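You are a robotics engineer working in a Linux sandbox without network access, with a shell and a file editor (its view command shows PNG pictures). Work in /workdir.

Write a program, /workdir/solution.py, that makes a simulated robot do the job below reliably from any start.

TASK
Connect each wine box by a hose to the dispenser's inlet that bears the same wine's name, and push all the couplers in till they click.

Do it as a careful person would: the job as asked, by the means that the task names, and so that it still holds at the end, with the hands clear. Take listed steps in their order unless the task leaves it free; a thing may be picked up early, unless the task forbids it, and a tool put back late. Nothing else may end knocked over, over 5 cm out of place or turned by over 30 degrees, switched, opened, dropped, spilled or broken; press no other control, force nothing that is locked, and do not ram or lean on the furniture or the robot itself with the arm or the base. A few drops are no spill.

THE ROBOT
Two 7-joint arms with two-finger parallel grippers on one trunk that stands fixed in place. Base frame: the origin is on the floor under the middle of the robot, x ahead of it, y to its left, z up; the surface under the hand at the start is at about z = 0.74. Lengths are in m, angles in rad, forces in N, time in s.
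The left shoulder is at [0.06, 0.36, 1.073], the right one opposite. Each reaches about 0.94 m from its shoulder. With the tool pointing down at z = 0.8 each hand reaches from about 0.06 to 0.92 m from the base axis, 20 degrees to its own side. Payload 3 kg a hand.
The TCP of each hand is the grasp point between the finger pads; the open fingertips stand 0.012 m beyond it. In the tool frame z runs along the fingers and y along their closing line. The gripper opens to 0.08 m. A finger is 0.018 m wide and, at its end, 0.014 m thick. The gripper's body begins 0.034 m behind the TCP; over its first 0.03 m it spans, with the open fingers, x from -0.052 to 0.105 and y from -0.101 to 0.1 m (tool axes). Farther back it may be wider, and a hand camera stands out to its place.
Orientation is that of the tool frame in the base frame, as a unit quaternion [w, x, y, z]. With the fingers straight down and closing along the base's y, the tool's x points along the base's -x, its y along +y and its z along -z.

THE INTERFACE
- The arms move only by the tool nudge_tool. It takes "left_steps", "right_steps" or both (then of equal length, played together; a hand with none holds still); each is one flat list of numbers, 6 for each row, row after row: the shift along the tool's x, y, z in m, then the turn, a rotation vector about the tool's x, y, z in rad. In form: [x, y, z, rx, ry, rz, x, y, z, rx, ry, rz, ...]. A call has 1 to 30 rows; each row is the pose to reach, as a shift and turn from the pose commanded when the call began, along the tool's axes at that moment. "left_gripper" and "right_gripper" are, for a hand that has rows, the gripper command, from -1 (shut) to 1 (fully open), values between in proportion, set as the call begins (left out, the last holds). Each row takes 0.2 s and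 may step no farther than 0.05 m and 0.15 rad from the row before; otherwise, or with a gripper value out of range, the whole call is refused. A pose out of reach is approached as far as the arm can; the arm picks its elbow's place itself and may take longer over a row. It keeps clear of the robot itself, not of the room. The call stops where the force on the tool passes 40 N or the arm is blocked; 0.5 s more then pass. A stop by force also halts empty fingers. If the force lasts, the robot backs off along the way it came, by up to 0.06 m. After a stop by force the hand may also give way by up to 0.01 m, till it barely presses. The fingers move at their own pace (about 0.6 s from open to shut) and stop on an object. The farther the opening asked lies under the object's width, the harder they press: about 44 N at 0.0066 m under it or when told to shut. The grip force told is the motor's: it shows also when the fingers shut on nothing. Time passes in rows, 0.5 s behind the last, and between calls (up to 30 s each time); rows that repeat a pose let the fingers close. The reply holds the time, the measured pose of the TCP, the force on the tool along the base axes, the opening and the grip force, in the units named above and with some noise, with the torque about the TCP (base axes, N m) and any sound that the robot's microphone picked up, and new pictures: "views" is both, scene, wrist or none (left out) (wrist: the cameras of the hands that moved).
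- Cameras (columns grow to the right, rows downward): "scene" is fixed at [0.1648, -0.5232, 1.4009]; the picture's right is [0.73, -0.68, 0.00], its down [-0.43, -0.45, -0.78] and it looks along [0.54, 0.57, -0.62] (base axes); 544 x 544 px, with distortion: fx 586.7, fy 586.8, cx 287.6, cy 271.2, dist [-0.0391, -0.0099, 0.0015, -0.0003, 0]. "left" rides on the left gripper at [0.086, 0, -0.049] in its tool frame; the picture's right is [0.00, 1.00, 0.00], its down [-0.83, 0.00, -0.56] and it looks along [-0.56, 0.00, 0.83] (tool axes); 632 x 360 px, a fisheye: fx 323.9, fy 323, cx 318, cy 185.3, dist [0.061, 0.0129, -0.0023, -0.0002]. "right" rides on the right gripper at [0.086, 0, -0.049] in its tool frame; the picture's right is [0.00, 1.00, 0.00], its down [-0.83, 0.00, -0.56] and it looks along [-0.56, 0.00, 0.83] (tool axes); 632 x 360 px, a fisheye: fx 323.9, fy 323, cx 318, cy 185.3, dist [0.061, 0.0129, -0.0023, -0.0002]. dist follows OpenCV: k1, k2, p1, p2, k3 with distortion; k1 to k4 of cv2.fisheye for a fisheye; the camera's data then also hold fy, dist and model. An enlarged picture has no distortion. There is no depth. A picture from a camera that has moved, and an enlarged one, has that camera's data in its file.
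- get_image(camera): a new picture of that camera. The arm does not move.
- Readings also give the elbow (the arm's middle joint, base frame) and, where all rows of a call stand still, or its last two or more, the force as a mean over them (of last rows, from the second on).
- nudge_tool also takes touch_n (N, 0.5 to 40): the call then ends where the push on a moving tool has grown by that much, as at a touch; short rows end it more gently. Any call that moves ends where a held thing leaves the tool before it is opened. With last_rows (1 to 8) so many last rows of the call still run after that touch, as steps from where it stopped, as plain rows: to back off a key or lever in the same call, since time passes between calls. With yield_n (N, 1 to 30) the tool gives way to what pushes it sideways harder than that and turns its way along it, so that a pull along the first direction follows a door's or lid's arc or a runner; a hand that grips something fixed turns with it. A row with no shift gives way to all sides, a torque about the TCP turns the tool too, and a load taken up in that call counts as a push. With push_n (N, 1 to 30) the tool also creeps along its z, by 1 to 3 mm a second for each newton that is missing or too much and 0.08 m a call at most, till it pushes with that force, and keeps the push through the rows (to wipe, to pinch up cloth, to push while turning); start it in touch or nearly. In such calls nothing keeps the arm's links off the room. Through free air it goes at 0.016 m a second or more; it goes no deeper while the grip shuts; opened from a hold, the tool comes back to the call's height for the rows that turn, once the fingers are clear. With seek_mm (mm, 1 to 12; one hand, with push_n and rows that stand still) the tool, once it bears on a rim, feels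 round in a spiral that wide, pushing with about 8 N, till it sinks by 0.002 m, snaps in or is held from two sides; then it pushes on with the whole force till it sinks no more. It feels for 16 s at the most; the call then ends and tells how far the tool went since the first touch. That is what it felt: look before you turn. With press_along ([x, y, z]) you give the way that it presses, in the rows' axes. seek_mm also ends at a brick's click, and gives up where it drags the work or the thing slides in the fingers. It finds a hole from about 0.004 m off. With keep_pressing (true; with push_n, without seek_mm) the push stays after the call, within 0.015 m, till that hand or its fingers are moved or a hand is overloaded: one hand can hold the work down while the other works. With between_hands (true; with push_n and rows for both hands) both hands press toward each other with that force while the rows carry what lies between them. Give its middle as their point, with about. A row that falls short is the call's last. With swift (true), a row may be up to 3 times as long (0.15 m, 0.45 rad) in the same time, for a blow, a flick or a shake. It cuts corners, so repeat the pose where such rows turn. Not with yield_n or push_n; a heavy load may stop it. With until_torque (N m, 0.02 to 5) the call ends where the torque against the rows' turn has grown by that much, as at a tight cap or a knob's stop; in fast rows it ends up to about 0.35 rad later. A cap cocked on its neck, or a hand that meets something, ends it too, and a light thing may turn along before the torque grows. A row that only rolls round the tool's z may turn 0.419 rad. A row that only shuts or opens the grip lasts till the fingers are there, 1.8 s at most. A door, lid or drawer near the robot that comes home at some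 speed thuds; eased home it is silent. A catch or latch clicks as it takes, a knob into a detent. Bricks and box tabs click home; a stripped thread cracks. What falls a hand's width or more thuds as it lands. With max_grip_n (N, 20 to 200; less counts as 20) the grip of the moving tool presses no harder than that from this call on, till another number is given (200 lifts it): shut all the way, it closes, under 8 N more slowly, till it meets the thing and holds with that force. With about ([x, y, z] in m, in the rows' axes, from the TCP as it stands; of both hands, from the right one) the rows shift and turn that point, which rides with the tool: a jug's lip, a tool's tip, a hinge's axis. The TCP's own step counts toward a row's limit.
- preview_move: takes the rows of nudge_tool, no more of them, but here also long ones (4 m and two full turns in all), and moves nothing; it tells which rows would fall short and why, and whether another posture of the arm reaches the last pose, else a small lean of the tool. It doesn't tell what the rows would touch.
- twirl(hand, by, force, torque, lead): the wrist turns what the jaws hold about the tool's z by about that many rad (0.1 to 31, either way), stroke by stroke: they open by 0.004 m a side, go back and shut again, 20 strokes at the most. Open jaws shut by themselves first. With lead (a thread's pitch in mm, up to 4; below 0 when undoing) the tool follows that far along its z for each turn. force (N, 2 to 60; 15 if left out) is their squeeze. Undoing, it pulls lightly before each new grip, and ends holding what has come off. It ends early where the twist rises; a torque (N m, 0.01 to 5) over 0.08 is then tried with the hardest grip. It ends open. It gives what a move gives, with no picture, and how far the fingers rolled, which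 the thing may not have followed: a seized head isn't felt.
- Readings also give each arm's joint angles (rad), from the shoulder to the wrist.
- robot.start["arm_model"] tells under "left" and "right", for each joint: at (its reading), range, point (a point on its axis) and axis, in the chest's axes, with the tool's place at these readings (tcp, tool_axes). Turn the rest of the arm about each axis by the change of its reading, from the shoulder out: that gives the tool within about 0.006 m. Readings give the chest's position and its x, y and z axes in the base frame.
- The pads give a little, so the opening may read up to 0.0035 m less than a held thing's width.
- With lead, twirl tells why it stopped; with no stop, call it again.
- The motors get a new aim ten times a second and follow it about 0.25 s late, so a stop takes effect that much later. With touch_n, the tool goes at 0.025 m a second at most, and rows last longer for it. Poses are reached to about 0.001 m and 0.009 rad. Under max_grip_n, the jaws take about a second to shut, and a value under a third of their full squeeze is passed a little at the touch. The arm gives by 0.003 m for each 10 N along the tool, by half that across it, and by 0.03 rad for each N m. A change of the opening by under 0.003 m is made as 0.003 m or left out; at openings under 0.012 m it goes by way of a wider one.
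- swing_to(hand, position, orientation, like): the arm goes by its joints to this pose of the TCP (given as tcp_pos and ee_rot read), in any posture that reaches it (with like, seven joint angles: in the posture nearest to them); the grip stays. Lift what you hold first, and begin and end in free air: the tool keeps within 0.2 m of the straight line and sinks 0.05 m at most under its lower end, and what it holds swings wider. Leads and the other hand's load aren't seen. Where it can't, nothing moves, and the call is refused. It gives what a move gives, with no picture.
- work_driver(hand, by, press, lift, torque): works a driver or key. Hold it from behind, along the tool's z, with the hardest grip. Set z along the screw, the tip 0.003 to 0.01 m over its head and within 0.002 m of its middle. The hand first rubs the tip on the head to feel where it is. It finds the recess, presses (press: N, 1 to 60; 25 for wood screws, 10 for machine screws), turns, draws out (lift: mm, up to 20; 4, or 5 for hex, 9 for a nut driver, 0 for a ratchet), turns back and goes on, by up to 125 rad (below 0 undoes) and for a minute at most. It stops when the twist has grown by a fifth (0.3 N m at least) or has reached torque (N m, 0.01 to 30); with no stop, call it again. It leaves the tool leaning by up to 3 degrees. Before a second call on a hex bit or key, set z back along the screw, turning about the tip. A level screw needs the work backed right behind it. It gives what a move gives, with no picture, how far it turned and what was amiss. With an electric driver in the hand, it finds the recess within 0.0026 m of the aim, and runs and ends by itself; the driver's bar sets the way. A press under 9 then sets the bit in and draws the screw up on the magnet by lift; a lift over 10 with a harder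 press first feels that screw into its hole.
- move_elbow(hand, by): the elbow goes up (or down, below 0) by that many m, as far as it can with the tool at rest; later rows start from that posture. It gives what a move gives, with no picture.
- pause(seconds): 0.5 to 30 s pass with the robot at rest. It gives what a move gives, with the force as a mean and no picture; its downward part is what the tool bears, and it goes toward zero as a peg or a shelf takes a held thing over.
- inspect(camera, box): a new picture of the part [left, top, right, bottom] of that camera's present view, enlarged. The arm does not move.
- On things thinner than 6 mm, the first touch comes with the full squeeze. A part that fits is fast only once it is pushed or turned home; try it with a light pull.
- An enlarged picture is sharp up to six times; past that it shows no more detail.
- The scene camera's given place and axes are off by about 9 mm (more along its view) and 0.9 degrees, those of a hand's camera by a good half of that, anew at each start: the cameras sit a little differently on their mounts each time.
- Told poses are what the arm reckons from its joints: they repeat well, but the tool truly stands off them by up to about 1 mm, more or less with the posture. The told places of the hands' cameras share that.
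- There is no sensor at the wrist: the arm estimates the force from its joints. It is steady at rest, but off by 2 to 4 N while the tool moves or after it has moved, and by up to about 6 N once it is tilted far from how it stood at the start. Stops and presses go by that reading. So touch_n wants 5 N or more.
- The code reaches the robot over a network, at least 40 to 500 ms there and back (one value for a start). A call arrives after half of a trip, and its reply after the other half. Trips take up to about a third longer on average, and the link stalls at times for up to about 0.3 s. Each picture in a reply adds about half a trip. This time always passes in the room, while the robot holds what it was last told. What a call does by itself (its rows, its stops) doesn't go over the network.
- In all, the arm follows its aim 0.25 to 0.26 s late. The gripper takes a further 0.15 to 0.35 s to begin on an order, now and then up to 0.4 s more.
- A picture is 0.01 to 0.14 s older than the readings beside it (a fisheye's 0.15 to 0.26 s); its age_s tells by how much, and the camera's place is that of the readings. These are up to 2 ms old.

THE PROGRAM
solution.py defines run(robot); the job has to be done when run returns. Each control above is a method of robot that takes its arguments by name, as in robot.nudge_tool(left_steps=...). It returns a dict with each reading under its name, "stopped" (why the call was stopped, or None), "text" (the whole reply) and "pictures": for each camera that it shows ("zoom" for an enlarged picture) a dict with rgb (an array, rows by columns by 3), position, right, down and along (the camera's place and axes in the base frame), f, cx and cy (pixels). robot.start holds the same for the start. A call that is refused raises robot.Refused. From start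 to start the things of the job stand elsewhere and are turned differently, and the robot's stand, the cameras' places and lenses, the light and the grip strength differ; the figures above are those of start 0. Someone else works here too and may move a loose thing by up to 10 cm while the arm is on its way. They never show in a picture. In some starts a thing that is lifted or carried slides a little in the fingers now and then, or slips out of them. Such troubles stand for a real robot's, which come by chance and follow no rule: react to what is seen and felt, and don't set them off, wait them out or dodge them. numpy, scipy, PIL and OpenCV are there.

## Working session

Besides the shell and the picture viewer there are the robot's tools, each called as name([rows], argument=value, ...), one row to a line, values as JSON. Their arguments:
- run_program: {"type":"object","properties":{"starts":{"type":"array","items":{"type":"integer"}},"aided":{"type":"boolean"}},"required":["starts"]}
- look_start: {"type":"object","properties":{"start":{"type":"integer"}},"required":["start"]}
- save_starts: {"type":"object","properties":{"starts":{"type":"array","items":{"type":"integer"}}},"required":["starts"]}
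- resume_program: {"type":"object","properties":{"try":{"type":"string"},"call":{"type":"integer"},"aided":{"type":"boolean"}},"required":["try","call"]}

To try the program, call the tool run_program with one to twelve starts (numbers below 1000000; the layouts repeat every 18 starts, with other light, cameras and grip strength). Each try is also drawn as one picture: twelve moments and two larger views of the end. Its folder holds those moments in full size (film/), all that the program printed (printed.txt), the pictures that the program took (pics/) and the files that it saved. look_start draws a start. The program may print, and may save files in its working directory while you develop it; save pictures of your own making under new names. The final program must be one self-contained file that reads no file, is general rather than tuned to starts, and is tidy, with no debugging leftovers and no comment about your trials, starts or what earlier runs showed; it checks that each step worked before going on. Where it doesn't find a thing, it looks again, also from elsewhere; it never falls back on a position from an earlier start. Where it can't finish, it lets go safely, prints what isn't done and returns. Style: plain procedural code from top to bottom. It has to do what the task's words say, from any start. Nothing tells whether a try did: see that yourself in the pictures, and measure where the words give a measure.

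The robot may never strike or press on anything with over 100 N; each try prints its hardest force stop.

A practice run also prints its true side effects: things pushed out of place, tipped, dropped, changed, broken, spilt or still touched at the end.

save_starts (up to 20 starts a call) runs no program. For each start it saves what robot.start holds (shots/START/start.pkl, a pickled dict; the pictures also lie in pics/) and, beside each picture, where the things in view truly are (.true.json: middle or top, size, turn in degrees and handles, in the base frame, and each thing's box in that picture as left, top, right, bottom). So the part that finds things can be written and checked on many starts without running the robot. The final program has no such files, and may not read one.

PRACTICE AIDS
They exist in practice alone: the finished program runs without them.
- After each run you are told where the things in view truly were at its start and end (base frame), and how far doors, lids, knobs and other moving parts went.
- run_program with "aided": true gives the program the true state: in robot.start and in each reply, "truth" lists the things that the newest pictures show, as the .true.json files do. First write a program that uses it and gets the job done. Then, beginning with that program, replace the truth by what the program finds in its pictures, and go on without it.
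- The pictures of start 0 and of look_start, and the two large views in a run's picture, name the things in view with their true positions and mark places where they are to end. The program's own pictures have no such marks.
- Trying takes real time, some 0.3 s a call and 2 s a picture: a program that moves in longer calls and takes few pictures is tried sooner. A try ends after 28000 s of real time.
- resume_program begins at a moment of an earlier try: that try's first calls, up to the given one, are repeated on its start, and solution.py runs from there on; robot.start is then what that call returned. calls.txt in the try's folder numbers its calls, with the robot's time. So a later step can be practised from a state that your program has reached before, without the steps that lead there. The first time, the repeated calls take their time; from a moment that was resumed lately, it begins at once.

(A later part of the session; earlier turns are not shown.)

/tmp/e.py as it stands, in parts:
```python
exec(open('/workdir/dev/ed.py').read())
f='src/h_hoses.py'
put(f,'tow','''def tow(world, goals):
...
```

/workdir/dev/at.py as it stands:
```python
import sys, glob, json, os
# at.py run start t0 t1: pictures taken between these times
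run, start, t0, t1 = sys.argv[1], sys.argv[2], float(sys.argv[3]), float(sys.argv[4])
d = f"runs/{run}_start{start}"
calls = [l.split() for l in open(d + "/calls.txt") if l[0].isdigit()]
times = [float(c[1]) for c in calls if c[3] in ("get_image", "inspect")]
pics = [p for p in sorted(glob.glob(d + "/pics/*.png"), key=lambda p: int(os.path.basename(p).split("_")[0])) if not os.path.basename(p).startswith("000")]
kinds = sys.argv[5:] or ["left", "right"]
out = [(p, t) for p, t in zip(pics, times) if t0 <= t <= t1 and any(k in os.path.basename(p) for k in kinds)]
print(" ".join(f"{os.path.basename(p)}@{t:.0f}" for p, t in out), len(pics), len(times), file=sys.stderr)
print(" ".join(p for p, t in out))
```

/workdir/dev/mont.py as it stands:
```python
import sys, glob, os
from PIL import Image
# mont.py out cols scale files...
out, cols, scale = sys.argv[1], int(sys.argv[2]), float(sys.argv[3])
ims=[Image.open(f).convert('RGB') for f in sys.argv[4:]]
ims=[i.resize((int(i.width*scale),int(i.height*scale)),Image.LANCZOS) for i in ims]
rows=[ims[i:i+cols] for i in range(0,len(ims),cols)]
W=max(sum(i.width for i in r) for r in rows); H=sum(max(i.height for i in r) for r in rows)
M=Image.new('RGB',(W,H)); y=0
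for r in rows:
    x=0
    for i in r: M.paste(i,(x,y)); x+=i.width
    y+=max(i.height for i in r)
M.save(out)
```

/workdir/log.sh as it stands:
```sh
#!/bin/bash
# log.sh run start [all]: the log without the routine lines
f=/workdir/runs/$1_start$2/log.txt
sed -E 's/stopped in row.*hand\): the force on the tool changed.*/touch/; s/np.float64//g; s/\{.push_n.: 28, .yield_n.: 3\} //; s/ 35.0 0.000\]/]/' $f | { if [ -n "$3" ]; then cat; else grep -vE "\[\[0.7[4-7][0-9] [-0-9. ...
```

run_program(starts=[125,121,118,123])

```text
start 125: the program ran to its end; ended at 631 s after 296 calls; force stops 0; side effects: wine hose0 a on the floor; wine hose0 b on the floor; picture: runs/031_start125/film.png
truly, at the start (base frame, m): wine hose middle [0.599, -0.064, 0.744]; hose coupler middle [0.595, 0.233, 0.749], turned 1.0 degrees; hose coupler middle [0.603, -0.36, 0.749], turned 1.0 degrees; wine hose middle [0.652, 0.066, 0.744]; hose coupler middle [0.676, 0.362, 0.749], turned -5.0 degrees; hose coupler middle [0.628, -0.229, 0.749], turned -5.0 degrees; wine hose middle [0.688, -0.11, 0.744]; hose coupler middle [0.677, 0.187, 0.749], turned 2.0 degrees; hose coupler middle [0.7, -0.406, 0.749], turned 2.0 degrees; wine hose middle [0.72, 0.045, 0.744]; hose coupler middle [0.726, 0.341, 0.749], turned -1.0 degrees; hose coupler middle [0.712, -0.252, 0.749], turned -1.0 degrees; red wine box middle [0.853, 0.227, 0.807], turned -90.0 degrees; rose wine box middle [0.838, -0.226, 0.807], turned -102.0 degrees; white wine box middle [0.852, 0.373, 0.807], turned -73.0 degrees; tawny wine box middle [0.832, -0.381, 0.807], turned -100.0 degrees
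truly, at the end (base frame, m): wine hose middle [0.485, -0.312, 0.005]; hose coupler middle [0.325, -0.077, 0.01], turned 82.0 degrees; wine hose middle [0.632, -0.223, 0.763]; hose coupler middle [0.776, -0.105, 0.79], turned -87.0 degrees; hose coupler middle [0.772, -0.371, 0.79], turned 81.0 degrees; wine hose middle [0.631, -0.086, 0.763]; hose coupler middle [0.776, 0.035, 0.79], turned -89.0 degrees; hose coupler middle [0.772, -0.221, 0.79], turned 85.0 degrees; wine hose middle [0.625, 0.16, 0.769]; hose coupler middle [0.777, 0.227, 0.791], turned -92.0 degrees; hose coupler middle [0.777, 0.105, 0.79], turned -90.0 degrees; rose wine box middle [0.87, -0.234, 0.807], turned -98.0 degrees; red wine box middle [0.876, 0.227, 0.807], turned -90.0 degrees; white wine box middle [0.865, 0.375, 0.807], turned -75.0 degrees; tawny wine box middle [0.869, -0.387, 0.807], turned -99.0 degrees
Not done: the box at y = 0.35 m is not connected to its inlet.

start 121: the program ran to its end; ended at 596 s after 269 calls; force stops 0; side effects: none; picture: runs/031_start121/film.png
truly, at the start (base frame, m): wine hose middle [0.6, -0.106, 0.744]; hose coupler middle [0.582, 0.188, 0.749], turned -1.0 degrees; hose coupler middle [0.633, -0.4, 0.749], turned 3.0 degrees; wine hose middle [0.615, 0.04, 0.745]; hose coupler middle [0.629, 0.335, 0.749], turned -1.0 degrees; hose coupler middle [0.567, -0.251, 0.749], turned -27.0 degrees; wine hose middle [0.672, 0.03, 0.744]; hose coupler middle [0.672, 0.326, 0.749], turned 0.0 degrees; hose coupler middle [0.672, -0.267, 0.749], turned 0.0 degrees; wine hose middle [0.703, 0.103, 0.744]; hose coupler middle [0.7, 0.399, 0.749], turned 0.0 degrees; hose coupler middle [0.705, -0.194, 0.749], turned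 0.0 degrees
truly, at the end (base frame, m): wine hose middle [0.631, -0.174, 0.764]; hose coupler middle [0.776, -0.055, 0.79], turned -87.0 degrees; hose coupler middle [0.771, -0.328, 0.79], turned 88.0 degrees; wine hose middle [0.658, 0.209, 0.762]; hose coupler middle [0.777, 0.398, 0.79], turned -93.0 degrees; hose coupler middle [0.776, 0.015, 0.79], turned 91.0 degrees; wine hose middle [0.635, -0.05, 0.762]; hose coupler middle [0.776, 0.085, 0.79], turned -87.0 degrees; hose coupler middle [0.777, -0.18, 0.79], turned 95.0 degrees; wine hose middle [0.626, 0.21, 0.764]; hose coupler middle [0.777, 0.28, 0.79], turned -88.0 degrees; hose coupler middle [0.776, 0.154, 0.79], turned 103.0 degrees; rose wine box middle [0.876, -0.18, 0.807], turned -90.0 degrees; red wine box middle [0.876, 0.279, 0.807], turned -90.0 degrees; tawny wine box middle [0.867, -0.349, 0.807], turned -102.0 degrees; white wine box middle [0.876, 0.398, 0.807], turned -90.0 degrees
Done: every box is connected to its inlet, and each coupler has clicked.

start 118: the program ran to its end; ended at 613 s after 283 calls; force stops 1, the hardest at 42 N; side effects: none; picture: runs/031_start118/film.png
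truly, at the start (base frame, m): wine hose middle [0.634, -0.074, 0.744]; hose coupler middle [0.586, 0.219, 0.749], turned 9.0 degrees; hose coupler middle [0.682, -0.367, 0.749], turned 9.0 degrees; wine hose middle [0.589, 0.055, 0.744]; hose coupler middle [0.577, 0.351, 0.749], turned 2.0 degrees; hose coupler middle [0.602, -0.241, 0.749], turned 2.0 degrees; wine hose middle [0.66, 0.112, 0.744]; hose coupler middle [0.671, 0.408, 0.749], turned -2.0 degrees; hose coupler middle [0.648, -0.185, 0.749], turned -9.0 degrees; wine hose middle [0.711, 0.035, 0.744]; hose coupler middle [0.693, 0.331, 0.749], turned 3.0 degrees; hose coupler middle [0.728, -0.261, 0.749], turned 3.0 degrees; red wine box middle [0.863, 0.276, 0.807], turned -89.0 degrees; white wine box middle [0.848, 0.42, 0.807], turned -86.0 degrees; rose wine box middle [0.843, -0.178, 0.807], turned -88.0 degrees
truly, at the end (base frame, m): wine hose middle [0.631, -0.165, 0.763]; hose coupler middle [0.776, -0.055, 0.79], turned -87.0 degrees; hose coupler middle [0.774, -0.304, 0.79], turned 86.0 degrees; wine hose middle [0.627, 0.219, 0.763]; hose coupler middle [0.777, 0.277, 0.79], turned -89.0 degrees; hose coupler middle [0.776, 0.155, 0.79], turned 96.0 degrees; wine hose middle [0.663, 0.215, 0.762]; hose coupler middle [0.776, 0.419, 0.79], turned -87.0 degrees; hose coupler middle [0.776, 0.015, 0.79], turned 91.0 degrees; wine hose middle [0.634, -0.051, 0.764]; hose coupler middle [0.776, 0.085, 0.79], turned 84.0 degrees; hose coupler middle [0.777, -0.175, 0.79], turned 92.0 degrees; rose wine box middle [0.876, -0.175, 0.807], turned -90.0 degrees; red wine box middle [0.876, 0.277, 0.807], turned -90.0 degrees; tawny wine box middle [0.872, -0.311, 0.807], turned -94.0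 degrees; white wine box middle [0.874, 0.423, 0.807], turned -88.0 degrees
Done: every box is connected to its inlet, and each coupler has clicked.

start 123: the program ran to its end; ended at 587 s after 288 calls; force stops 0; side effects: none; picture: runs/031_start123/film.png
truly, at the start (base frame, m): wine hose middle [0.565, -0.001, 0.744]; hose coupler middle [0.57, 0.296, 0.749], turned -1.0 degrees; hose coupler middle [0.561, -0.297, 0.749], turned -1.0 degrees; wine hose middle [0.629, 0.067, 0.744]; hose coupler middle [0.634, 0.364, 0.749], turned -1.0 degrees; hose coupler middle [0.624, -0.229, 0.749], turned -1.0 degrees; wine hose middle [0.66, -0.069, 0.744]; hose coupler middle [0.687, 0.227, 0.749], turned -5.0 degrees; hose coupler middle [0.633, -0.364, 0.749], turned -5.0 degrees; wine hose middle [0.718, 0.14, 0.744]; hose coupler middle [0.715, 0.437, 0.749], turned 0.0 degrees; hose coupler middle [0.721, -0.156, 0.749], turned 1.0 degrees; rose wine box middle [0.861, -0.178, 0.807], turned -84.0 degrees; tawny wine box middle [0.861, -0.316, 0.807], turned -91.0 degrees
truly, at the end (base frame, m): wine hose middle [0.633, -0.046, 0.763]; hose coupler middle [0.776, 0.085, 0.79], turned -86.0 degrees; hose coupler middle [0.774, -0.182, 0.79], turned 99.0 degrees; wine hose middle [0.655, 0.204, 0.762]; hose coupler middle [0.772, 0.404, 0.79], turned -81.0 degrees; hose coupler middle [0.776, 0.015, 0.79], turned 91.0 degrees; wine hose middle [0.636, -0.185, 0.762]; hose coupler middle [0.776, -0.055, 0.79], turned -89.0 degrees; hose coupler middle [0.777, -0.316, 0.79], turned 90.0 degrees; wine hose middle [0.626, 0.204, 0.764]; hose coupler middle [0.778, 0.28, 0.79], turned -89.0 degrees; hose coupler middle [0.776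, 0.154, 0.79], turned 94.0 degrees; rose wine box middle [0.872, -0.175, 0.807], turned -86.0 degrees; red wine box middle [0.876, 0.28, 0.807], turned -90.0 degrees; tawny wine box middle [0.876, -0.316, 0.807], turned -90.0 degrees; white wine box middle [0.869, 0.419, 0.807], turned -81.0 degrees
Done: every box is connected to its inlet, and each coupler has clicked.
```

```bash
cd /workdir && sed -i "s#f='src/h_hoses.py'#f='h_hoses.py'#" /tmp/e.py && python3 /tmp/e.py && ./build.sh dev && diff dev/src_030/h_hoses.py src/h_hoses.py | head -70; W=220 ./log.sh 031 118 all | grep -a -B6 -A8 -i "force" | cut -c1-220 | head -40
```

```text
1239 solution.py
57,58c57,58
< def tow(world, goals, height=LOW):
<     """Carry couplers to these stances at this height and clear of the boxes; tell whether nothing held them back."""
---
> def tow(world, goals):
>     """Carry couplers to these stances, off the table and clear of the boxes; tell whether nothing held them back."""
61c61,62
<     legs = [{hand: at_level(stance(world, hand), height) for hand in goals}, {hand: at_level(goal, height) for hand, goal in goals.items()}]
---
>     now = {hand: stance(world, hand) for hand in goals}
>     legs = [{hand: at_level(pose, max(pose[2], LOW)) for hand, pose in leg.items()} for leg in (now, goals)]
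65,66c66
<     legs = [leg for leg, last in zip(legs + [goals], [{hand: stance(world, hand) for hand in goals}] + legs)
<             if any(np.abs(leg[hand] - last[hand]).max() > 0.003 for hand in goals)]
---
>     legs = [leg for leg, last in zip(legs + [goals], [now] + legs) if any(np.abs(leg[hand] - last[hand]).max() > 0.003 for hand in goals)]
80,81c80,81
<     """Where a hand keeps the hose nearly straight while its other end is at this socket, so that no loop hangs off the table."""
<     return np.array([0.66, socket["place"][1] + SIDE[hand] * 0.45, LOW, SIDE[hand] * 60, LEAN, 0])
---
>     """Where a hand keeps the hose nearly straight and off the table while its other end is at this socket."""
>     return np.array([0.66, socket["place"][1] + SIDE[hand] * 0.42, HIGH + 0.06, SIDE[hand] * 60, LEAN, 0])
244a245,258
> def bring_up(world, goals, pair):
>     """Carry the held ends to their stances.
> 
>     A loop that slid over the table would sweep spare hoses off it, so the second end comes down from high above.
>     """
>     if ends_in(pair):
>         span = apart(pair["left"]["place"], pair["right"]["place"])
>         height = SOCKET_Z + np.sqrt(max(0.42 ** 2 - span ** 2, 0.11 ** 2))
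>         if not tow(world, {hand: at_level(goal, height) for hand, goal in goals.items()}):
>             return False
>         world["robot"].get_image(camera="scene")  #D
>     return tow(world, goals)
> 
> 
287c301
< def plug(world, hand, socket):
---
> def plug(world, hand, pair):
293c307
<     other = OTHER[hand]
---
>     other, socket = OTHER[hand], pair[hand]
302c316
<         if not (tow(world, goals, HIGH if socket["box"] else LOW) if attempt == 0 else move(world, goals, step=0.005)):
---
>         if not (bring_up(world, goals, pair) if attempt == 0 else move(world, goals, step=0.005)):
303a318
>         world["robot"].get_image(camera="scene")  #D
335c350
<             going = plug(world, todo[0], pair[todo[0]])
---
>             going = plug(world, todo[0], pair)
  128 grip right tip [32.0 -0.235 -8.5] way [-0.029 -0.223] match 0.477 free 17.8 gap 16.4
  128 plug right [0.790 0.155 0.790] roll 12 room 0.025
  146 grip right tip [31.9 -0.810 -8.1] way [-0.249 -0.015] match 0.502 free 17.6 gap 16.4
  146 socket [0.791 0.154 0.791] 0.127 by [0.387 -1.1 1.2] 0.127 sharp 0.574
  153    ! right [[0.763 0.152 0.799 0.610 35.1 12.2]] touch
  153 slid -4.2 [5.0 -0.700 -3.2]
  156    ! right [[0.772 0.153 0.798 0.585 34.5 12.0]] stopped in row 11 (right hand): the force on the tool passed its limit [heard: snap] []
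  156 push short -13.2 [0.585 34.5 12.0] [-2.6 -4.6 0.200] heard: snap
  163 plug left [0.791 0.276 0.790] roll 0 room 0.019
  186 grip left tip [30.9 -0.142 -8.2] way [0.369 1.2] match 0.581 free 16.6 gap 16.4
  186 socket [0.790 0.275 0.790] 0.884 by [-0.424 -0.984 0.442] 0.384 sharp 0.663
  193    ! left [[0.763 0.274 0.799 0.977 33.7 0.063]] touch
  193 slid -3.8 [0.700 -0.500 -1.1]
  196    ! left [[0.774 0.277 0.799 0.756 32.6 0.137]]  [heard: snap] []
  196 push short -14.0 [0.756 32.6 0.137] [-29.2 2.5 2.3] heard: snap
```

run_program(starts=[125,121,118,123])

```text
start 125: the program ran to its end; ended at 718 s after 310 calls; force stops 1, the hardest at 40 N; side effects: none; picture: runs/032_start125/film.png
truly, at the start (base frame, m): wine hose middle [0.599, -0.064, 0.744]; hose coupler middle [0.595, 0.233, 0.749], turned 1.0 degrees; hose coupler middle [0.603, -0.36, 0.749], turned 1.0 degrees; wine hose middle [0.652, 0.066, 0.744]; hose coupler middle [0.676, 0.362, 0.749], turned -5.0 degrees; hose coupler middle [0.628, -0.229, 0.749], turned -5.0 degrees; wine hose middle [0.688, -0.11, 0.744]; hose coupler middle [0.677, 0.187, 0.749], turned 2.0 degrees; hose coupler middle [0.7, -0.406, 0.749], turned 2.0 degrees; wine hose middle [0.72, 0.045, 0.744]; hose coupler middle [0.726, 0.341, 0.749], turned -1.0 degrees; hose coupler middle [0.712, -0.252, 0.749], turned -1.0 degrees; red wine box middle [0.853, 0.227, 0.807], turned -90.0 degrees; rose wine box middle [0.838, -0.226, 0.807], turned -102.0 degrees; white wine box middle [0.852, 0.373, 0.807], turned -73.0 degrees; tawny wine box middle [0.832, -0.381, 0.807], turned -100.0 degrees
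truly, at the end (base frame, m): wine hose middle [0.629, -0.072, 0.764]; hose coupler middle [0.776, 0.035, 0.79], turned -89.0 degrees; hose coupler middle [0.771, -0.213, 0.79], turned 82.0 degrees; wine hose middle [0.652, 0.148, 0.762]; hose coupler middle [0.771, 0.352, 0.79], turned -76.0 degrees; hose coupler middle [0.776, -0.035, 0.79], turned 91.0 degrees; wine hose middle [0.631, -0.229, 0.763]; hose coupler middle [0.776, -0.105, 0.79], turned -90.0 degrees; hose coupler middle [0.772, -0.371, 0.79], turned 77.0 degrees; wine hose middle [0.626, 0.151, 0.765]; hose coupler middle [0.777, 0.228, 0.79], turned -90.0 degrees; hose coupler middle [0.776, 0.104, 0.79], turned -91.0 degrees; rose wine box middle [0.868, -0.231, 0.807], turned -100.0 degrees; red wine box middle [0.876, 0.228, 0.807], turned -90.0 degrees; white wine box middle [0.866, 0.377, 0.807], turned -75.0 degrees; tawny wine box middle [0.869, -0.387, 0.807], turned -99.0 degrees
Done: every box is connected to its inlet, and each coupler has clicked.

start 121: the program ran to its end; ended at 821 s after 382 calls; force stops 0; side effects: none; picture: runs/032_start121/film.png
truly, at the start (base frame, m): wine hose middle [0.6, -0.106, 0.744]; hose coupler middle [0.582, 0.188, 0.749], turned -1.0 degrees; hose coupler middle [0.633, -0.4, 0.749], turned 3.0 degrees; wine hose middle [0.615, 0.04, 0.745]; hose coupler middle [0.629, 0.335, 0.749], turned -1.0 degrees; hose coupler middle [0.567, -0.251, 0.749], turned -27.0 degrees; wine hose middle [0.672, 0.03, 0.744]; hose coupler middle [0.672, 0.326, 0.749], turned 0.0 degrees; hose coupler middle [0.672, -0.267, 0.749], turned 0.0 degrees; wine hose middle [0.703, 0.103, 0.744]; hose coupler middle [0.7, 0.399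, 0.749], turned 0.0 degrees; hose coupler middle [0.705, -0.194, 0.749], turned 0.0 degrees
truly, at the end (base frame, m): wine hose middle [0.633, -0.171, 0.764]; hose coupler middle [0.776, -0.055, 0.79], turned -89.0 degrees; hose coupler middle [0.771, -0.329, 0.79], turned 113.0 degrees; wine hose middle [0.656, 0.206, 0.765]; hose coupler middle [0.778, 0.398, 0.79], turned -90.0 degrees; hose coupler middle [0.776, 0.015, 0.79], turned -90.0 degrees; wine hose middle [0.635, -0.049, 0.764]; hose coupler middle [0.776, 0.085, 0.79], turned -88.0 degrees; hose coupler middle [0.777, -0.18, 0.79], turned 94.0 degrees; wine hose middle [0.627, 0.201, 0.764]; hose coupler middle [0.777, 0.28, 0.79], turned -90.0 degrees; hose coupler middle [0.776, 0.154, 0.79], turned 100.0 degrees; rose wine box middle [0.876, -0.18, 0.807], turned -90.0 degrees; red wine box middle [0.876, 0.28, 0.807], turned -90.0 degrees; tawny wine box middle [0.867, -0.35, 0.807], turned -102.0 degrees; white wine box middle [0.876, 0.398, 0.807], turned -90.0 degrees
Done: every box is connected to its inlet, and each coupler has clicked.

start 118: the program ran to its end; ended at 653 s after 304 calls; force stops 0; side effects: none; picture: runs/032_start118/film.png
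truly, at the start (base frame, m): wine hose middle [0.634, -0.074, 0.744]; hose coupler middle [0.586, 0.219, 0.749], turned 9.0 degrees; hose coupler middle [0.682, -0.367, 0.749], turned 9.0 degrees; wine hose middle [0.589, 0.055, 0.744]; hose coupler middle [0.577, 0.351, 0.749], turned 2.0 degrees; hose coupler middle [0.602, -0.241, 0.749], turned 2.0 degrees; wine hose middle [0.66, 0.112, 0.744]; hose coupler middle [0.671, 0.408, 0.749], turned -2.0 degrees; hose coupler middle [0.648, -0.185, 0.749], turned -9.0 degrees; wine hose middle [0.711, 0.035, 0.744]; hose coupler middle [0.693, 0.331, 0.749], turned 3.0 degrees; hose coupler middle [0.728, -0.261, 0.749], turned 3.0 degrees; red wine box middle [0.863, 0.276, 0.807], turned -89.0 degrees; white wine box middle [0.848, 0.42, 0.807], turned -86.0 degrees; rose wine box middle [0.843, -0.178, 0.807], turned -88.0 degrees
truly, at the end (base frame, m): wine hose middle [0.631, -0.166, 0.763]; hose coupler middle [0.776, -0.055, 0.79], turned -87.0 degrees; hose coupler middle [0.774, -0.305, 0.79], turned 86.0 degrees; wine hose middle [0.627, 0.212, 0.763]; hose coupler middle [0.777, 0.277, 0.79], turned -89.0 degrees; hose coupler middle [0.776, 0.154, 0.79], turned 111.0 degrees; wine hose middle [0.662, 0.214, 0.762]; hose coupler middle [0.775, 0.418, 0.79], turned -88.0 degrees; hose coupler middle [0.776, 0.015, 0.79], turned 91.0 degrees; wine hose middle [0.634, -0.051, 0.764]; hose coupler middle [0.776, 0.085, 0.79], turned 86.0 degrees; hose coupler middle [0.777, -0.176, 0.79], turned 92.0 degrees; rose wine box middle [0.876, -0.176, 0.807], turned -90.0 degrees; red wine box middle [0.876, 0.277, 0.807], turned -90.0 degrees; tawny wine box middle [0.873, -0.312, 0.807], turned -94.0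 degrees; white wine box middle [0.874, 0.423, 0.807], turned -87.0 degrees
Done: every box is connected to its inlet, and each coupler has clicked.

start 123: the program ran to its end; ended at 599 s after 287 calls; force stops 0; side effects: none; picture: runs/032_start123/film.png
truly, at the start (base frame, m): wine hose middle [0.565, -0.001, 0.744]; hose coupler middle [0.57, 0.296, 0.749], turned -1.0 degrees; hose coupler middle [0.561, -0.297, 0.749], turned -1.0 degrees; wine hose middle [0.629, 0.067, 0.744]; hose coupler middle [0.634, 0.364, 0.749], turned -1.0 degrees; hose coupler middle [0.624, -0.229, 0.749], turned -1.0 degrees; wine hose middle [0.66, -0.069, 0.744]; hose coupler middle [0.687, 0.227, 0.749], turned -5.0 degrees; hose coupler middle [0.633, -0.364, 0.749], turned -5.0 degrees; wine hose middle [0.718, 0.14, 0.744]; hose coupler middle [0.715, 0.437, 0.749], turned 0.0 degrees; hose coupler middle [0.721, -0.156, 0.749], turned 1.0 degrees; rose wine box middle [0.861, -0.178, 0.807], turned -84.0 degrees; tawny wine box middle [0.861, -0.316, 0.807], turned -91.0 degrees
truly, at the end (base frame, m): wine hose middle [0.633, -0.046, 0.763]; hose coupler middle [0.776, 0.085, 0.79], turned -88.0 degrees; hose coupler middle [0.774, -0.183, 0.79], turned 97.0 degrees; wine hose middle [0.654, 0.205, 0.762]; hose coupler middle [0.772, 0.404, 0.79], turned -81.0 degrees; hose coupler middle [0.776, 0.015, 0.79], turned 91.0 degrees; wine hose middle [0.636, -0.185, 0.762]; hose coupler middle [0.776, -0.055, 0.79], turned -87.0 degrees; hose coupler middle [0.777, -0.316, 0.79], turned 90.0 degrees; wine hose middle [0.627, 0.199, 0.764]; hose coupler middle [0.778, 0.279, 0.79], turned -89.0 degrees; hose coupler middle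 [0.776, 0.154, 0.79], turned 94.0 degrees; rose wine box middle [0.872, -0.175, 0.807], turned -85.0 degrees; red wine box middle [0.876, 0.28, 0.807], turned -90.0 degrees; tawny wine box middle [0.876, -0.316, 0.807], turned -90.0 degrees; white wine box middle [0.869, 0.419, 0.807], turned -81.0 degrees
Done: every box is connected to its inlet, and each coupler has clicked.
```

```bash
cd /workdir && for s in 125 121 118 123; do echo "== $s"; W=170 ./log.sh 032 $s | grep -av "drawn to\|grip left tip\|grip right tip"; done; ls runs/032_start125/pics/*scene*
```

```text
== 125
   90    ! left [[0.761 0.346 0.803 10.9 35.2 0.267]] stopped in row 13 (left hand): the force on the tool passed its limit  [] []
  107 === pair [0.228 0.106]
  107 offers [(4.4 l [73 34]) (6.9 l [59 23]) (7.2 r [70 -41]) (7.9 l [68 18]) (8.4 r [60 -36]) (8.8 r [71 -25]) (12.9 l [67 36]) (18.0 r [63 -23])]
  114 grasp left [0.721 0.335 0.756 43.0 42.0 0.000] gap 0.045 cost 3.5 twist -45.0 pull 0
  128 grip gap 0.032
  128 lay down left [0.630 0.339 45.0]
  144 grasp left [0.628 0.337 0.756 94.0] gap 0.027 cost 0.270 twist 0.000 pull 0
  184 grasp right [0.695 -0.017 0.761 -65.0] gap 0.060 cost 7.0 twist 15.0 pull 0
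  289 === pair [0.036 -0.214]
  293 offers [(3.0 r [60 -36]) (3.2 r [70 -40]) (10.6 l [68 18]) (12.0 r [63 -23]) (13.4 l [68 36])]
  300 grasp right [0.603 -0.353 0.756 -90.0] gap 0.027 cost 0.270 twist 0.000 pull 0
  344 grasp left [0.607 -0.009 0.756 89.0] gap 0.027 cost 0.270 twist 0.000 pull 0
  443 === pair [-0.104 -0.369]
  443 offers [(4.1 r [70 -41]) (11.5 l [68 18]) (14.0 r [63 -23]) (18.9 l [68 36])]
  450 grasp right [0.694 -0.400 0.756 -52.0] gap 0.060 cost 2.3 twist 35.0 pull 0
  494 grasp left [0.659 -0.092 0.761 63.0] gap 0.045 cost 6.9 twist -20.0 pull 0
  575    ! right [[0.731 -0.364 0.801 -9.9 33.6 0.115]] touch
  578 push short -29.7 [-10.9 31.8 -0.958] [-22.2 0.200 3.4] heard: snap
  592 === pair [0.353 -0.034]
  592 offers [(0.200 l [68 36]) (5.2 r [62 -23])]
  599 grasp left [0.675 0.355 0.756 86.0] gap 0.027 cost 0.270 twist 0.000 pull 0
  633 grasp right [0.633 -0.064 0.756 -85.0] gap 0.027 cost 0.270 twist 0.000 pull 0
== 121
   88 === pair [0.282 0.155]
   88 offers [(3.2 l [70 40]) (4.6 l [67 33]) (5.4 r [71 -19]) (5.7 r [67 -27]) (5.8 l [58 19]) (7.3 r [63 -41]) (9.5 l [63 34]) (11.0 r [57 -25])]
   95 grasp left [0.697 0.395 0.756 65.0] gap 0.045 cost 1.3 twist -25.0 pull 0
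  123 grasp right [0.714 -0.090 0.756 -48.0] gap 0.045 cost 1.8 twist 35.0 pull 0
  163 push short -12.6 [0.654 34.3 11.4] [-27.9 -2.3 -0.600] heard: snap
  225 === pair [0.085 -0.181]
  225 offers [(1.6 r [67 -27]) (1.9 r [63 -41]) (5.3 r [57 -25]) (6.9 l [58 19]) (11.3 l [65 33]) (13.4 l [63 34])]
  232 grasp right [0.673 -0.262 0.756 -91.0] gap 0.027 cost 0.270 twist 0.000 pull 0
  266 grasp left [0.654 0.095 0.756 82.0] gap 0.027 cost 1.5 twist 0.000 pull 0
  356 push short -12.7 [0.439 33.2 -0.131] [-27.8 -3.4 1.0] heard: snap
  370 === pair [-0.055 -0.330]
  370 offers [(1.1 r [63 -41]) (5.8 r [57 -25]) (6.1 l [58 19]) (10.8 l [63 34])]
  376 grasp right [0.634 -0.396 0.756 -87.0] gap 0.027 cost 0.270 twist 0.000 pull 0
  420    ! left [[0.595 -0.109 0.908 90.7 35.0 -0.296]]  [] [far as the arm can: row 14 (row 14: the arm is stretched; short by 0.004 m and 0.07 rad)]
  420 grasp left [0.596 -0.074 0.761 93.0] gap 0.027 cost 6.3 twist 0.000 pull 0
  422    ! left [[0.597 -0.092 0.906 92.1 34.9 -0.144]]  [] [far as the arm can: row 1 (row 1: joint 4 at its end (1 is at the shoulder); short by 0.019 m and 0.017 rad)]
  423    ! left [[0.599 -0.090 0.880 92.0 35.2 0.132]]  [] [far as the arm can: row 2 (row 2: joint 4 at its end (1 is at the shoulder); short by 0.01 m and 0.0 rad)]
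  426    ! left [[0.598 -0.102 0.906 92.8 35.0 -0.133]]  [] [far as the arm can: row 1 (row 1: the arm is stretched; short by 0.009 m and 0.0 rad)]
  426 grasp left [0.596 -0.074 0.761 78.0] gap 0.034 cost 9.6 twist -15.0 pull 0
  441 grip gap 0.005
  441 lay down left [0.650 -0.099 45.0]
  466 grasp left [0.598 -0.108 0.756 93.0 25.0 0.000] gap 0.023 cost 1.7 twist 0.000 pull 0
  565 === pair [0.401 0.015]
  565 offers [(10.1 l [67 31]) (10.5 r [50 -20])]
  576 === pair [0.401 0.015]
  576 offers [(11.1 r [50 -18]) (11.5 l [67 31]) (16.1 r [50 -20])]
  583 grasp right [0.503 -0.196 0.761 -144.0] gap 0.027 cost 6.3 twist 0.000 pull 0
  598 grasp right [0.527 -0.180 0.756 -143.0] gap 0.027 cost 17.7 twist 5.0 pull 0.058
  611    ! right [[0.551 -0.165 0.759 -143.3 35.0 0.054]] touch
  616 grasp right [0.570 -0.161 0.756 -127.0] gap 0.034 cost 8.4 twist 15.0 pull 0.078
  637 grasp right [0.558 -0.163 0.756 -145.0] gap 0.034 cost 5.2 twist -20.0 pull 0
  665 grasp left [0.696 0.337 0.756 35.0] gap 0.060 cost 3.4 twist -50.0 pull 0
  678 grip gap 0.032
  678 lay down left [0.610 0.332 40.0]
  694 grasp left [0.607 0.337 0.756 94.0] gap 0.027 cost 0.270 twist 0.000 pull 0
  707 lay down right [0.620 -0.154 -90.0]
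  742 grasp right [0.630 0.006 0.756 -88.0] gap 0.027 cost 0.270 twist 0.000 pull 0
== 118
   78 === pair [0.275 0.154]
   78 offers [(4.0 l [58 35]) (4.1 r [73 -26]) (4.8 r [60 -24]) (4.9 l [69 33]) (5.0 l [67 41]) (6.2 l [59 22]) (6.5 r [68 -37]) (9.8 r [65 -18])]
   85 grasp left [0.577 0.346 0.756 92.0] gap 0.027 cost 0.270 twist 0.000 pull 0
  116 grasp right [0.595 -0.099 0.756 -90.0] gap 0.027 cost 0.270 twist 0.000 pull 0
  218 === pair [0.084 -0.180]
  218 offers [(5.4 r [73 -26]) (6.8 r [68 -37]) (10.0 r [65 -18]) (11.7 l [57 21]) (12.2 l [67 41]) (13.0 l [69 33])]
  224 grasp right [0.722 -0.257 0.756 -41.0] gap 0.060 cost 3.1 twist 45.0 pull 0
  236 grip gap 0.031
  236 lay down right [0.630 -0.261 -45.0]
  252 grasp right [0.633 -0.257 0.756 -88.0] gap 0.027 cost 0.270 twist 0.000 pull 0
  292 grasp left [0.666 0.018 0.761 78.0] gap 0.027 cost 6.2 twist 0.000 pull 0
  385 === pair [-0.055 -0.306]
  389 offers [(1.4 r [68 -37]) (6.3 l [57 21]) (11.8 l [67 41])]
  394 grasp right [0.681 -0.362 0.756 -75.0] gap 0.034 cost 0.368 twist 5.0 pull 0
  437    ! left [[0.617 -0.085 0.907 92.8 34.9 -0.029]]  [] [far as the arm can: row 14 (row 14: the arm is stretched; short by 0.005 m and 0.052 rad)]
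  437 grasp left [0.612 -0.051 0.756 94.0] gap 0.027 cost 1.2 twist 0.000 pull 0
  474 push short -12.9 [-1.2 33.7 -0.249] [-29.1 2.0 -0.300] heard: snap
  517 push short -16.3 [-3.8 33.6 -0.399] [-28.4 -2.7 0.900] heard: snap
  528 === pair [0.416 0.014]
  528 offers [(0.200 l [67 40]) (5.3 r [63 -19])]
  535 grasp left [0.670 0.393 0.756 86.0] gap 0.027 cost 0.270 twist 0.000 pull 0
  567 grasp right [0.645 -0.017 0.756 -84.0] gap 0.027 cost 0.270 twist 0.000 pull 0
  641 push short -16.9 [3.0 33.1 -0.662] [-25.4 0.900 -2.5] heard: snap
== 123
   74 === pair [0.279 0.154]
   74 offers [(3.2 l [71 44]) (3.8 l [57 29]) (4.8 r [72 -15]) (5.3 r [56 -30]) (6.9 l [69 22]) (8.3 r [63 -37]) (8.3 l [63 36]) (13.4 r [62 -23])]
   81 grasp left [0.710 0.431 0.756 50.0] gap 0.045 cost 2.4 twist -40.0 pull 0
  108 grasp right [0.717 -0.048 0.756 -47.0 42.0 0.000] gap 0.045 cost 3.0 twist 40.0 pull 0
  144 push short -16.0 [-0.594 39.4 -0.640] [-20.8 1.9 -2.0] heard: snap
  204 === pair [0.084 -0.188]
  204 offers [(1.7 r [56 -30]) (3.0 r [63 -37]) (7.5 l [57 30]) (8.2 l [67 23]) (8.2 r [62 -23]) (9.6 l [63 36])]
  212 grasp right [0.561 -0.291 0.756 -90.0] gap 0.027 cost 0.270 twist 0.000 pull 0
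  255 grasp left [0.615 -0.027 0.761 88.0] gap 0.027 cost 5.0 twist 0.000 pull 0
  296 push short -17.1 [-0.440 32.4 0.128] [-23.8 3.5 1.8] heard: snap
  348 === pair [-0.056 -0.316]
  348 offers [(0.300 r [63 -37]) (5.3 l [67 23]) (10.3 r [62 -23]) (11.7 l [63 36])]
  355 grasp right [0.633 -0.358 0.756 -95.0] gap 0.027 cost 0.270 twist 0.000 pull 0
  388 grasp left [0.662 0.019 0.756 81.0] gap 0.027 cost 1.1 twist 0.000 pull 0
  475 === pair [0.404 0.014]
  475 offers [(0.200 l [63 36]) (5.2 r [60 -23])]
  482 grasp left [0.633 0.358 0.756 89.0] gap 0.027 cost 0.270 twist 0.000 pull 0
  521 grasp right [0.644 0.036 0.756 -73.0] gap 0.034 cost 0.560 twist 10.0 pull 0
runs/032_start125/pics/000_scene.json
runs/032_start125/pics/000_scene.png
runs/032_start125/pics/116_scene.json
runs/032_start125/pics/116_scene.png
runs/032_start125/pics/130_scene.json
runs/032_start125/pics/130_scene.png
runs/032_start125/pics/134_scene.json
runs/032_start125/pics/134_scene.png
runs/032_start125/pics/192_scene.json
runs/032_start125/pics/192_scene.png
runs/032_start125/pics/205_scene.json
runs/032_start125/pics/205_scene.png
runs/032_start125/pics/208_scene.json
runs/032_start125/pics/208_scene.png
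runs/032_start125/pics/261_scene.json
runs/032_start125/pics/261_scene.png
runs/032_start125/pics/274_scene.json
runs/032_start125/pics/274_scene.png
runs/032_start125/pics/277_scene.json
runs/032_start125/pics/277_scene.png
runs/032_start125/pics/322_scene.json
runs/032_start125/pics/322_scene.png
runs/032_start125/pics/334_scene.json
runs/032_start125/pics/334_scene.png
runs/032_start125/pics/337_scene.json
runs/032_start125/pics/337_scene.png
```

```bash
cd /workdir && python3 dev/mont.py /tmp/m.png 4 0.85 $(ls runs/032_start125/pics/*scene.png | tail -n +2 | head -12)
```

```text
(no output)
```

View /tmp/m.png

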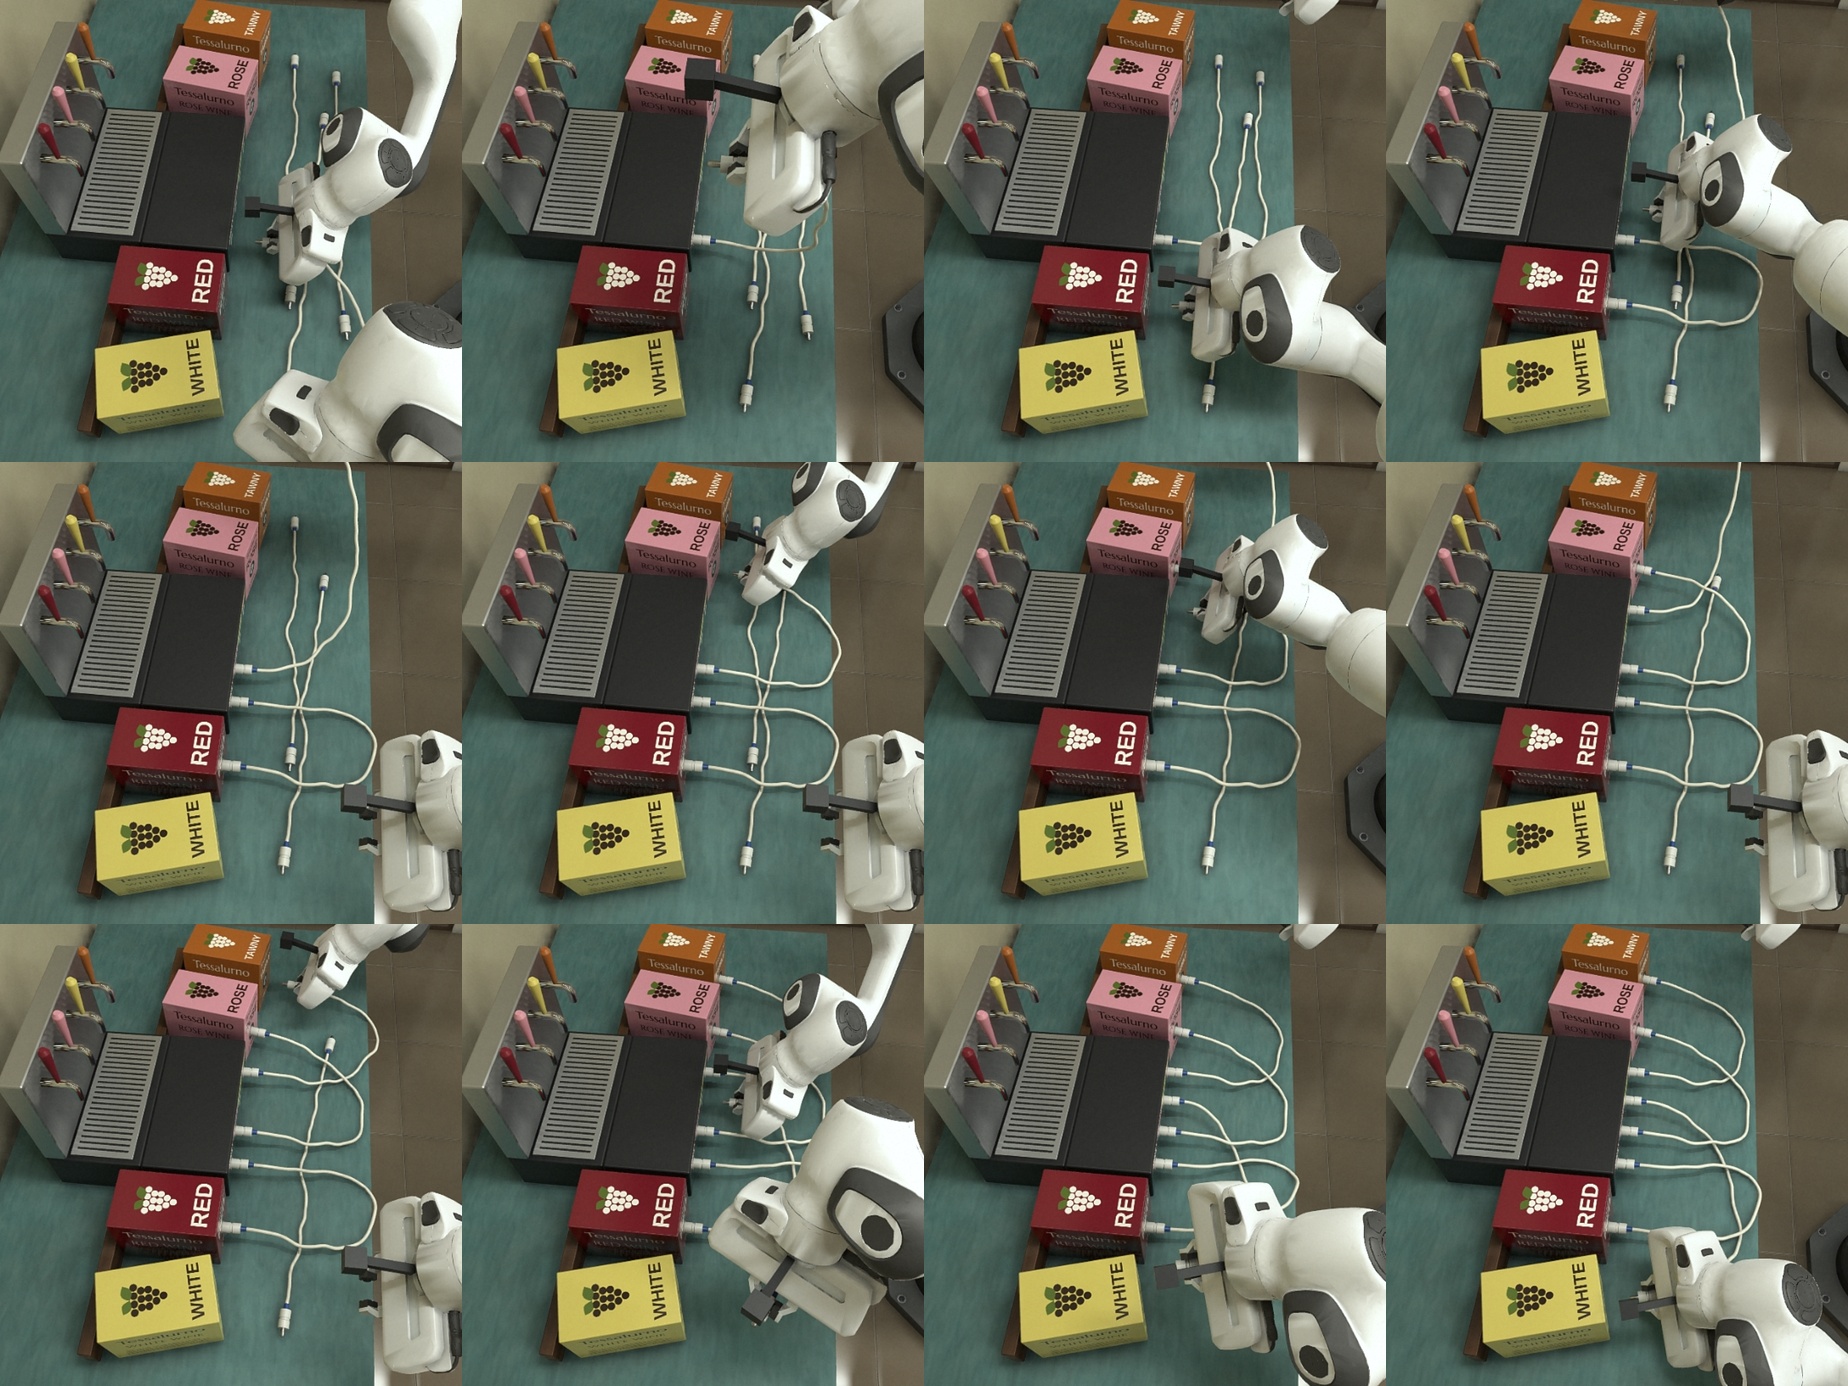

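```bash
cd /workdir && python3 dev/at.py 032 121 360 670 left right scene >/tmp/l.txt; python3 dev/mont.py /tmp/m.png 3 1 $(cat /tmp/l.txt | tr ' ' '\n' | grep -v scene | head -2) $(cat /tmp/l.txt | tr ' ' '\n' | grep -v scene | tail -n +6 | head -13); cat /tmp/l.txt | tr ' ' '\n' | grep scene
```

```text
runs/032_start121/pics/261_scene.png
runs/032_start121/pics/274_scene.png
runs/032_start121/pics/277_scene.png194_left.png@370 195_right.png@370 197_right.png@377 208_left.png@400 210_left.png@402 213_left.png@404 215_left.png@407 217_left.png@409 220_left.png@413 222_left.png@416 224_left.png@420 229_left.png@426 243_left.png@455 246_left.png@459 248_left.png@461 250_left.png@467 261_scene.png@496 263_left.png@498 274_scene.png@524 277_scene.png@538 279_right.png@540 293_left.png@565 294_right.png@566 297_left.png@572 300_left.png@577 301_right.png@577 303_right.png@584 310_right.png@598 320_right.png@616 329_right.png@636 331_right.png@637 342_left.png@658 344_left.png@660 346_left.png@662 348_left.png@665 109 109
```

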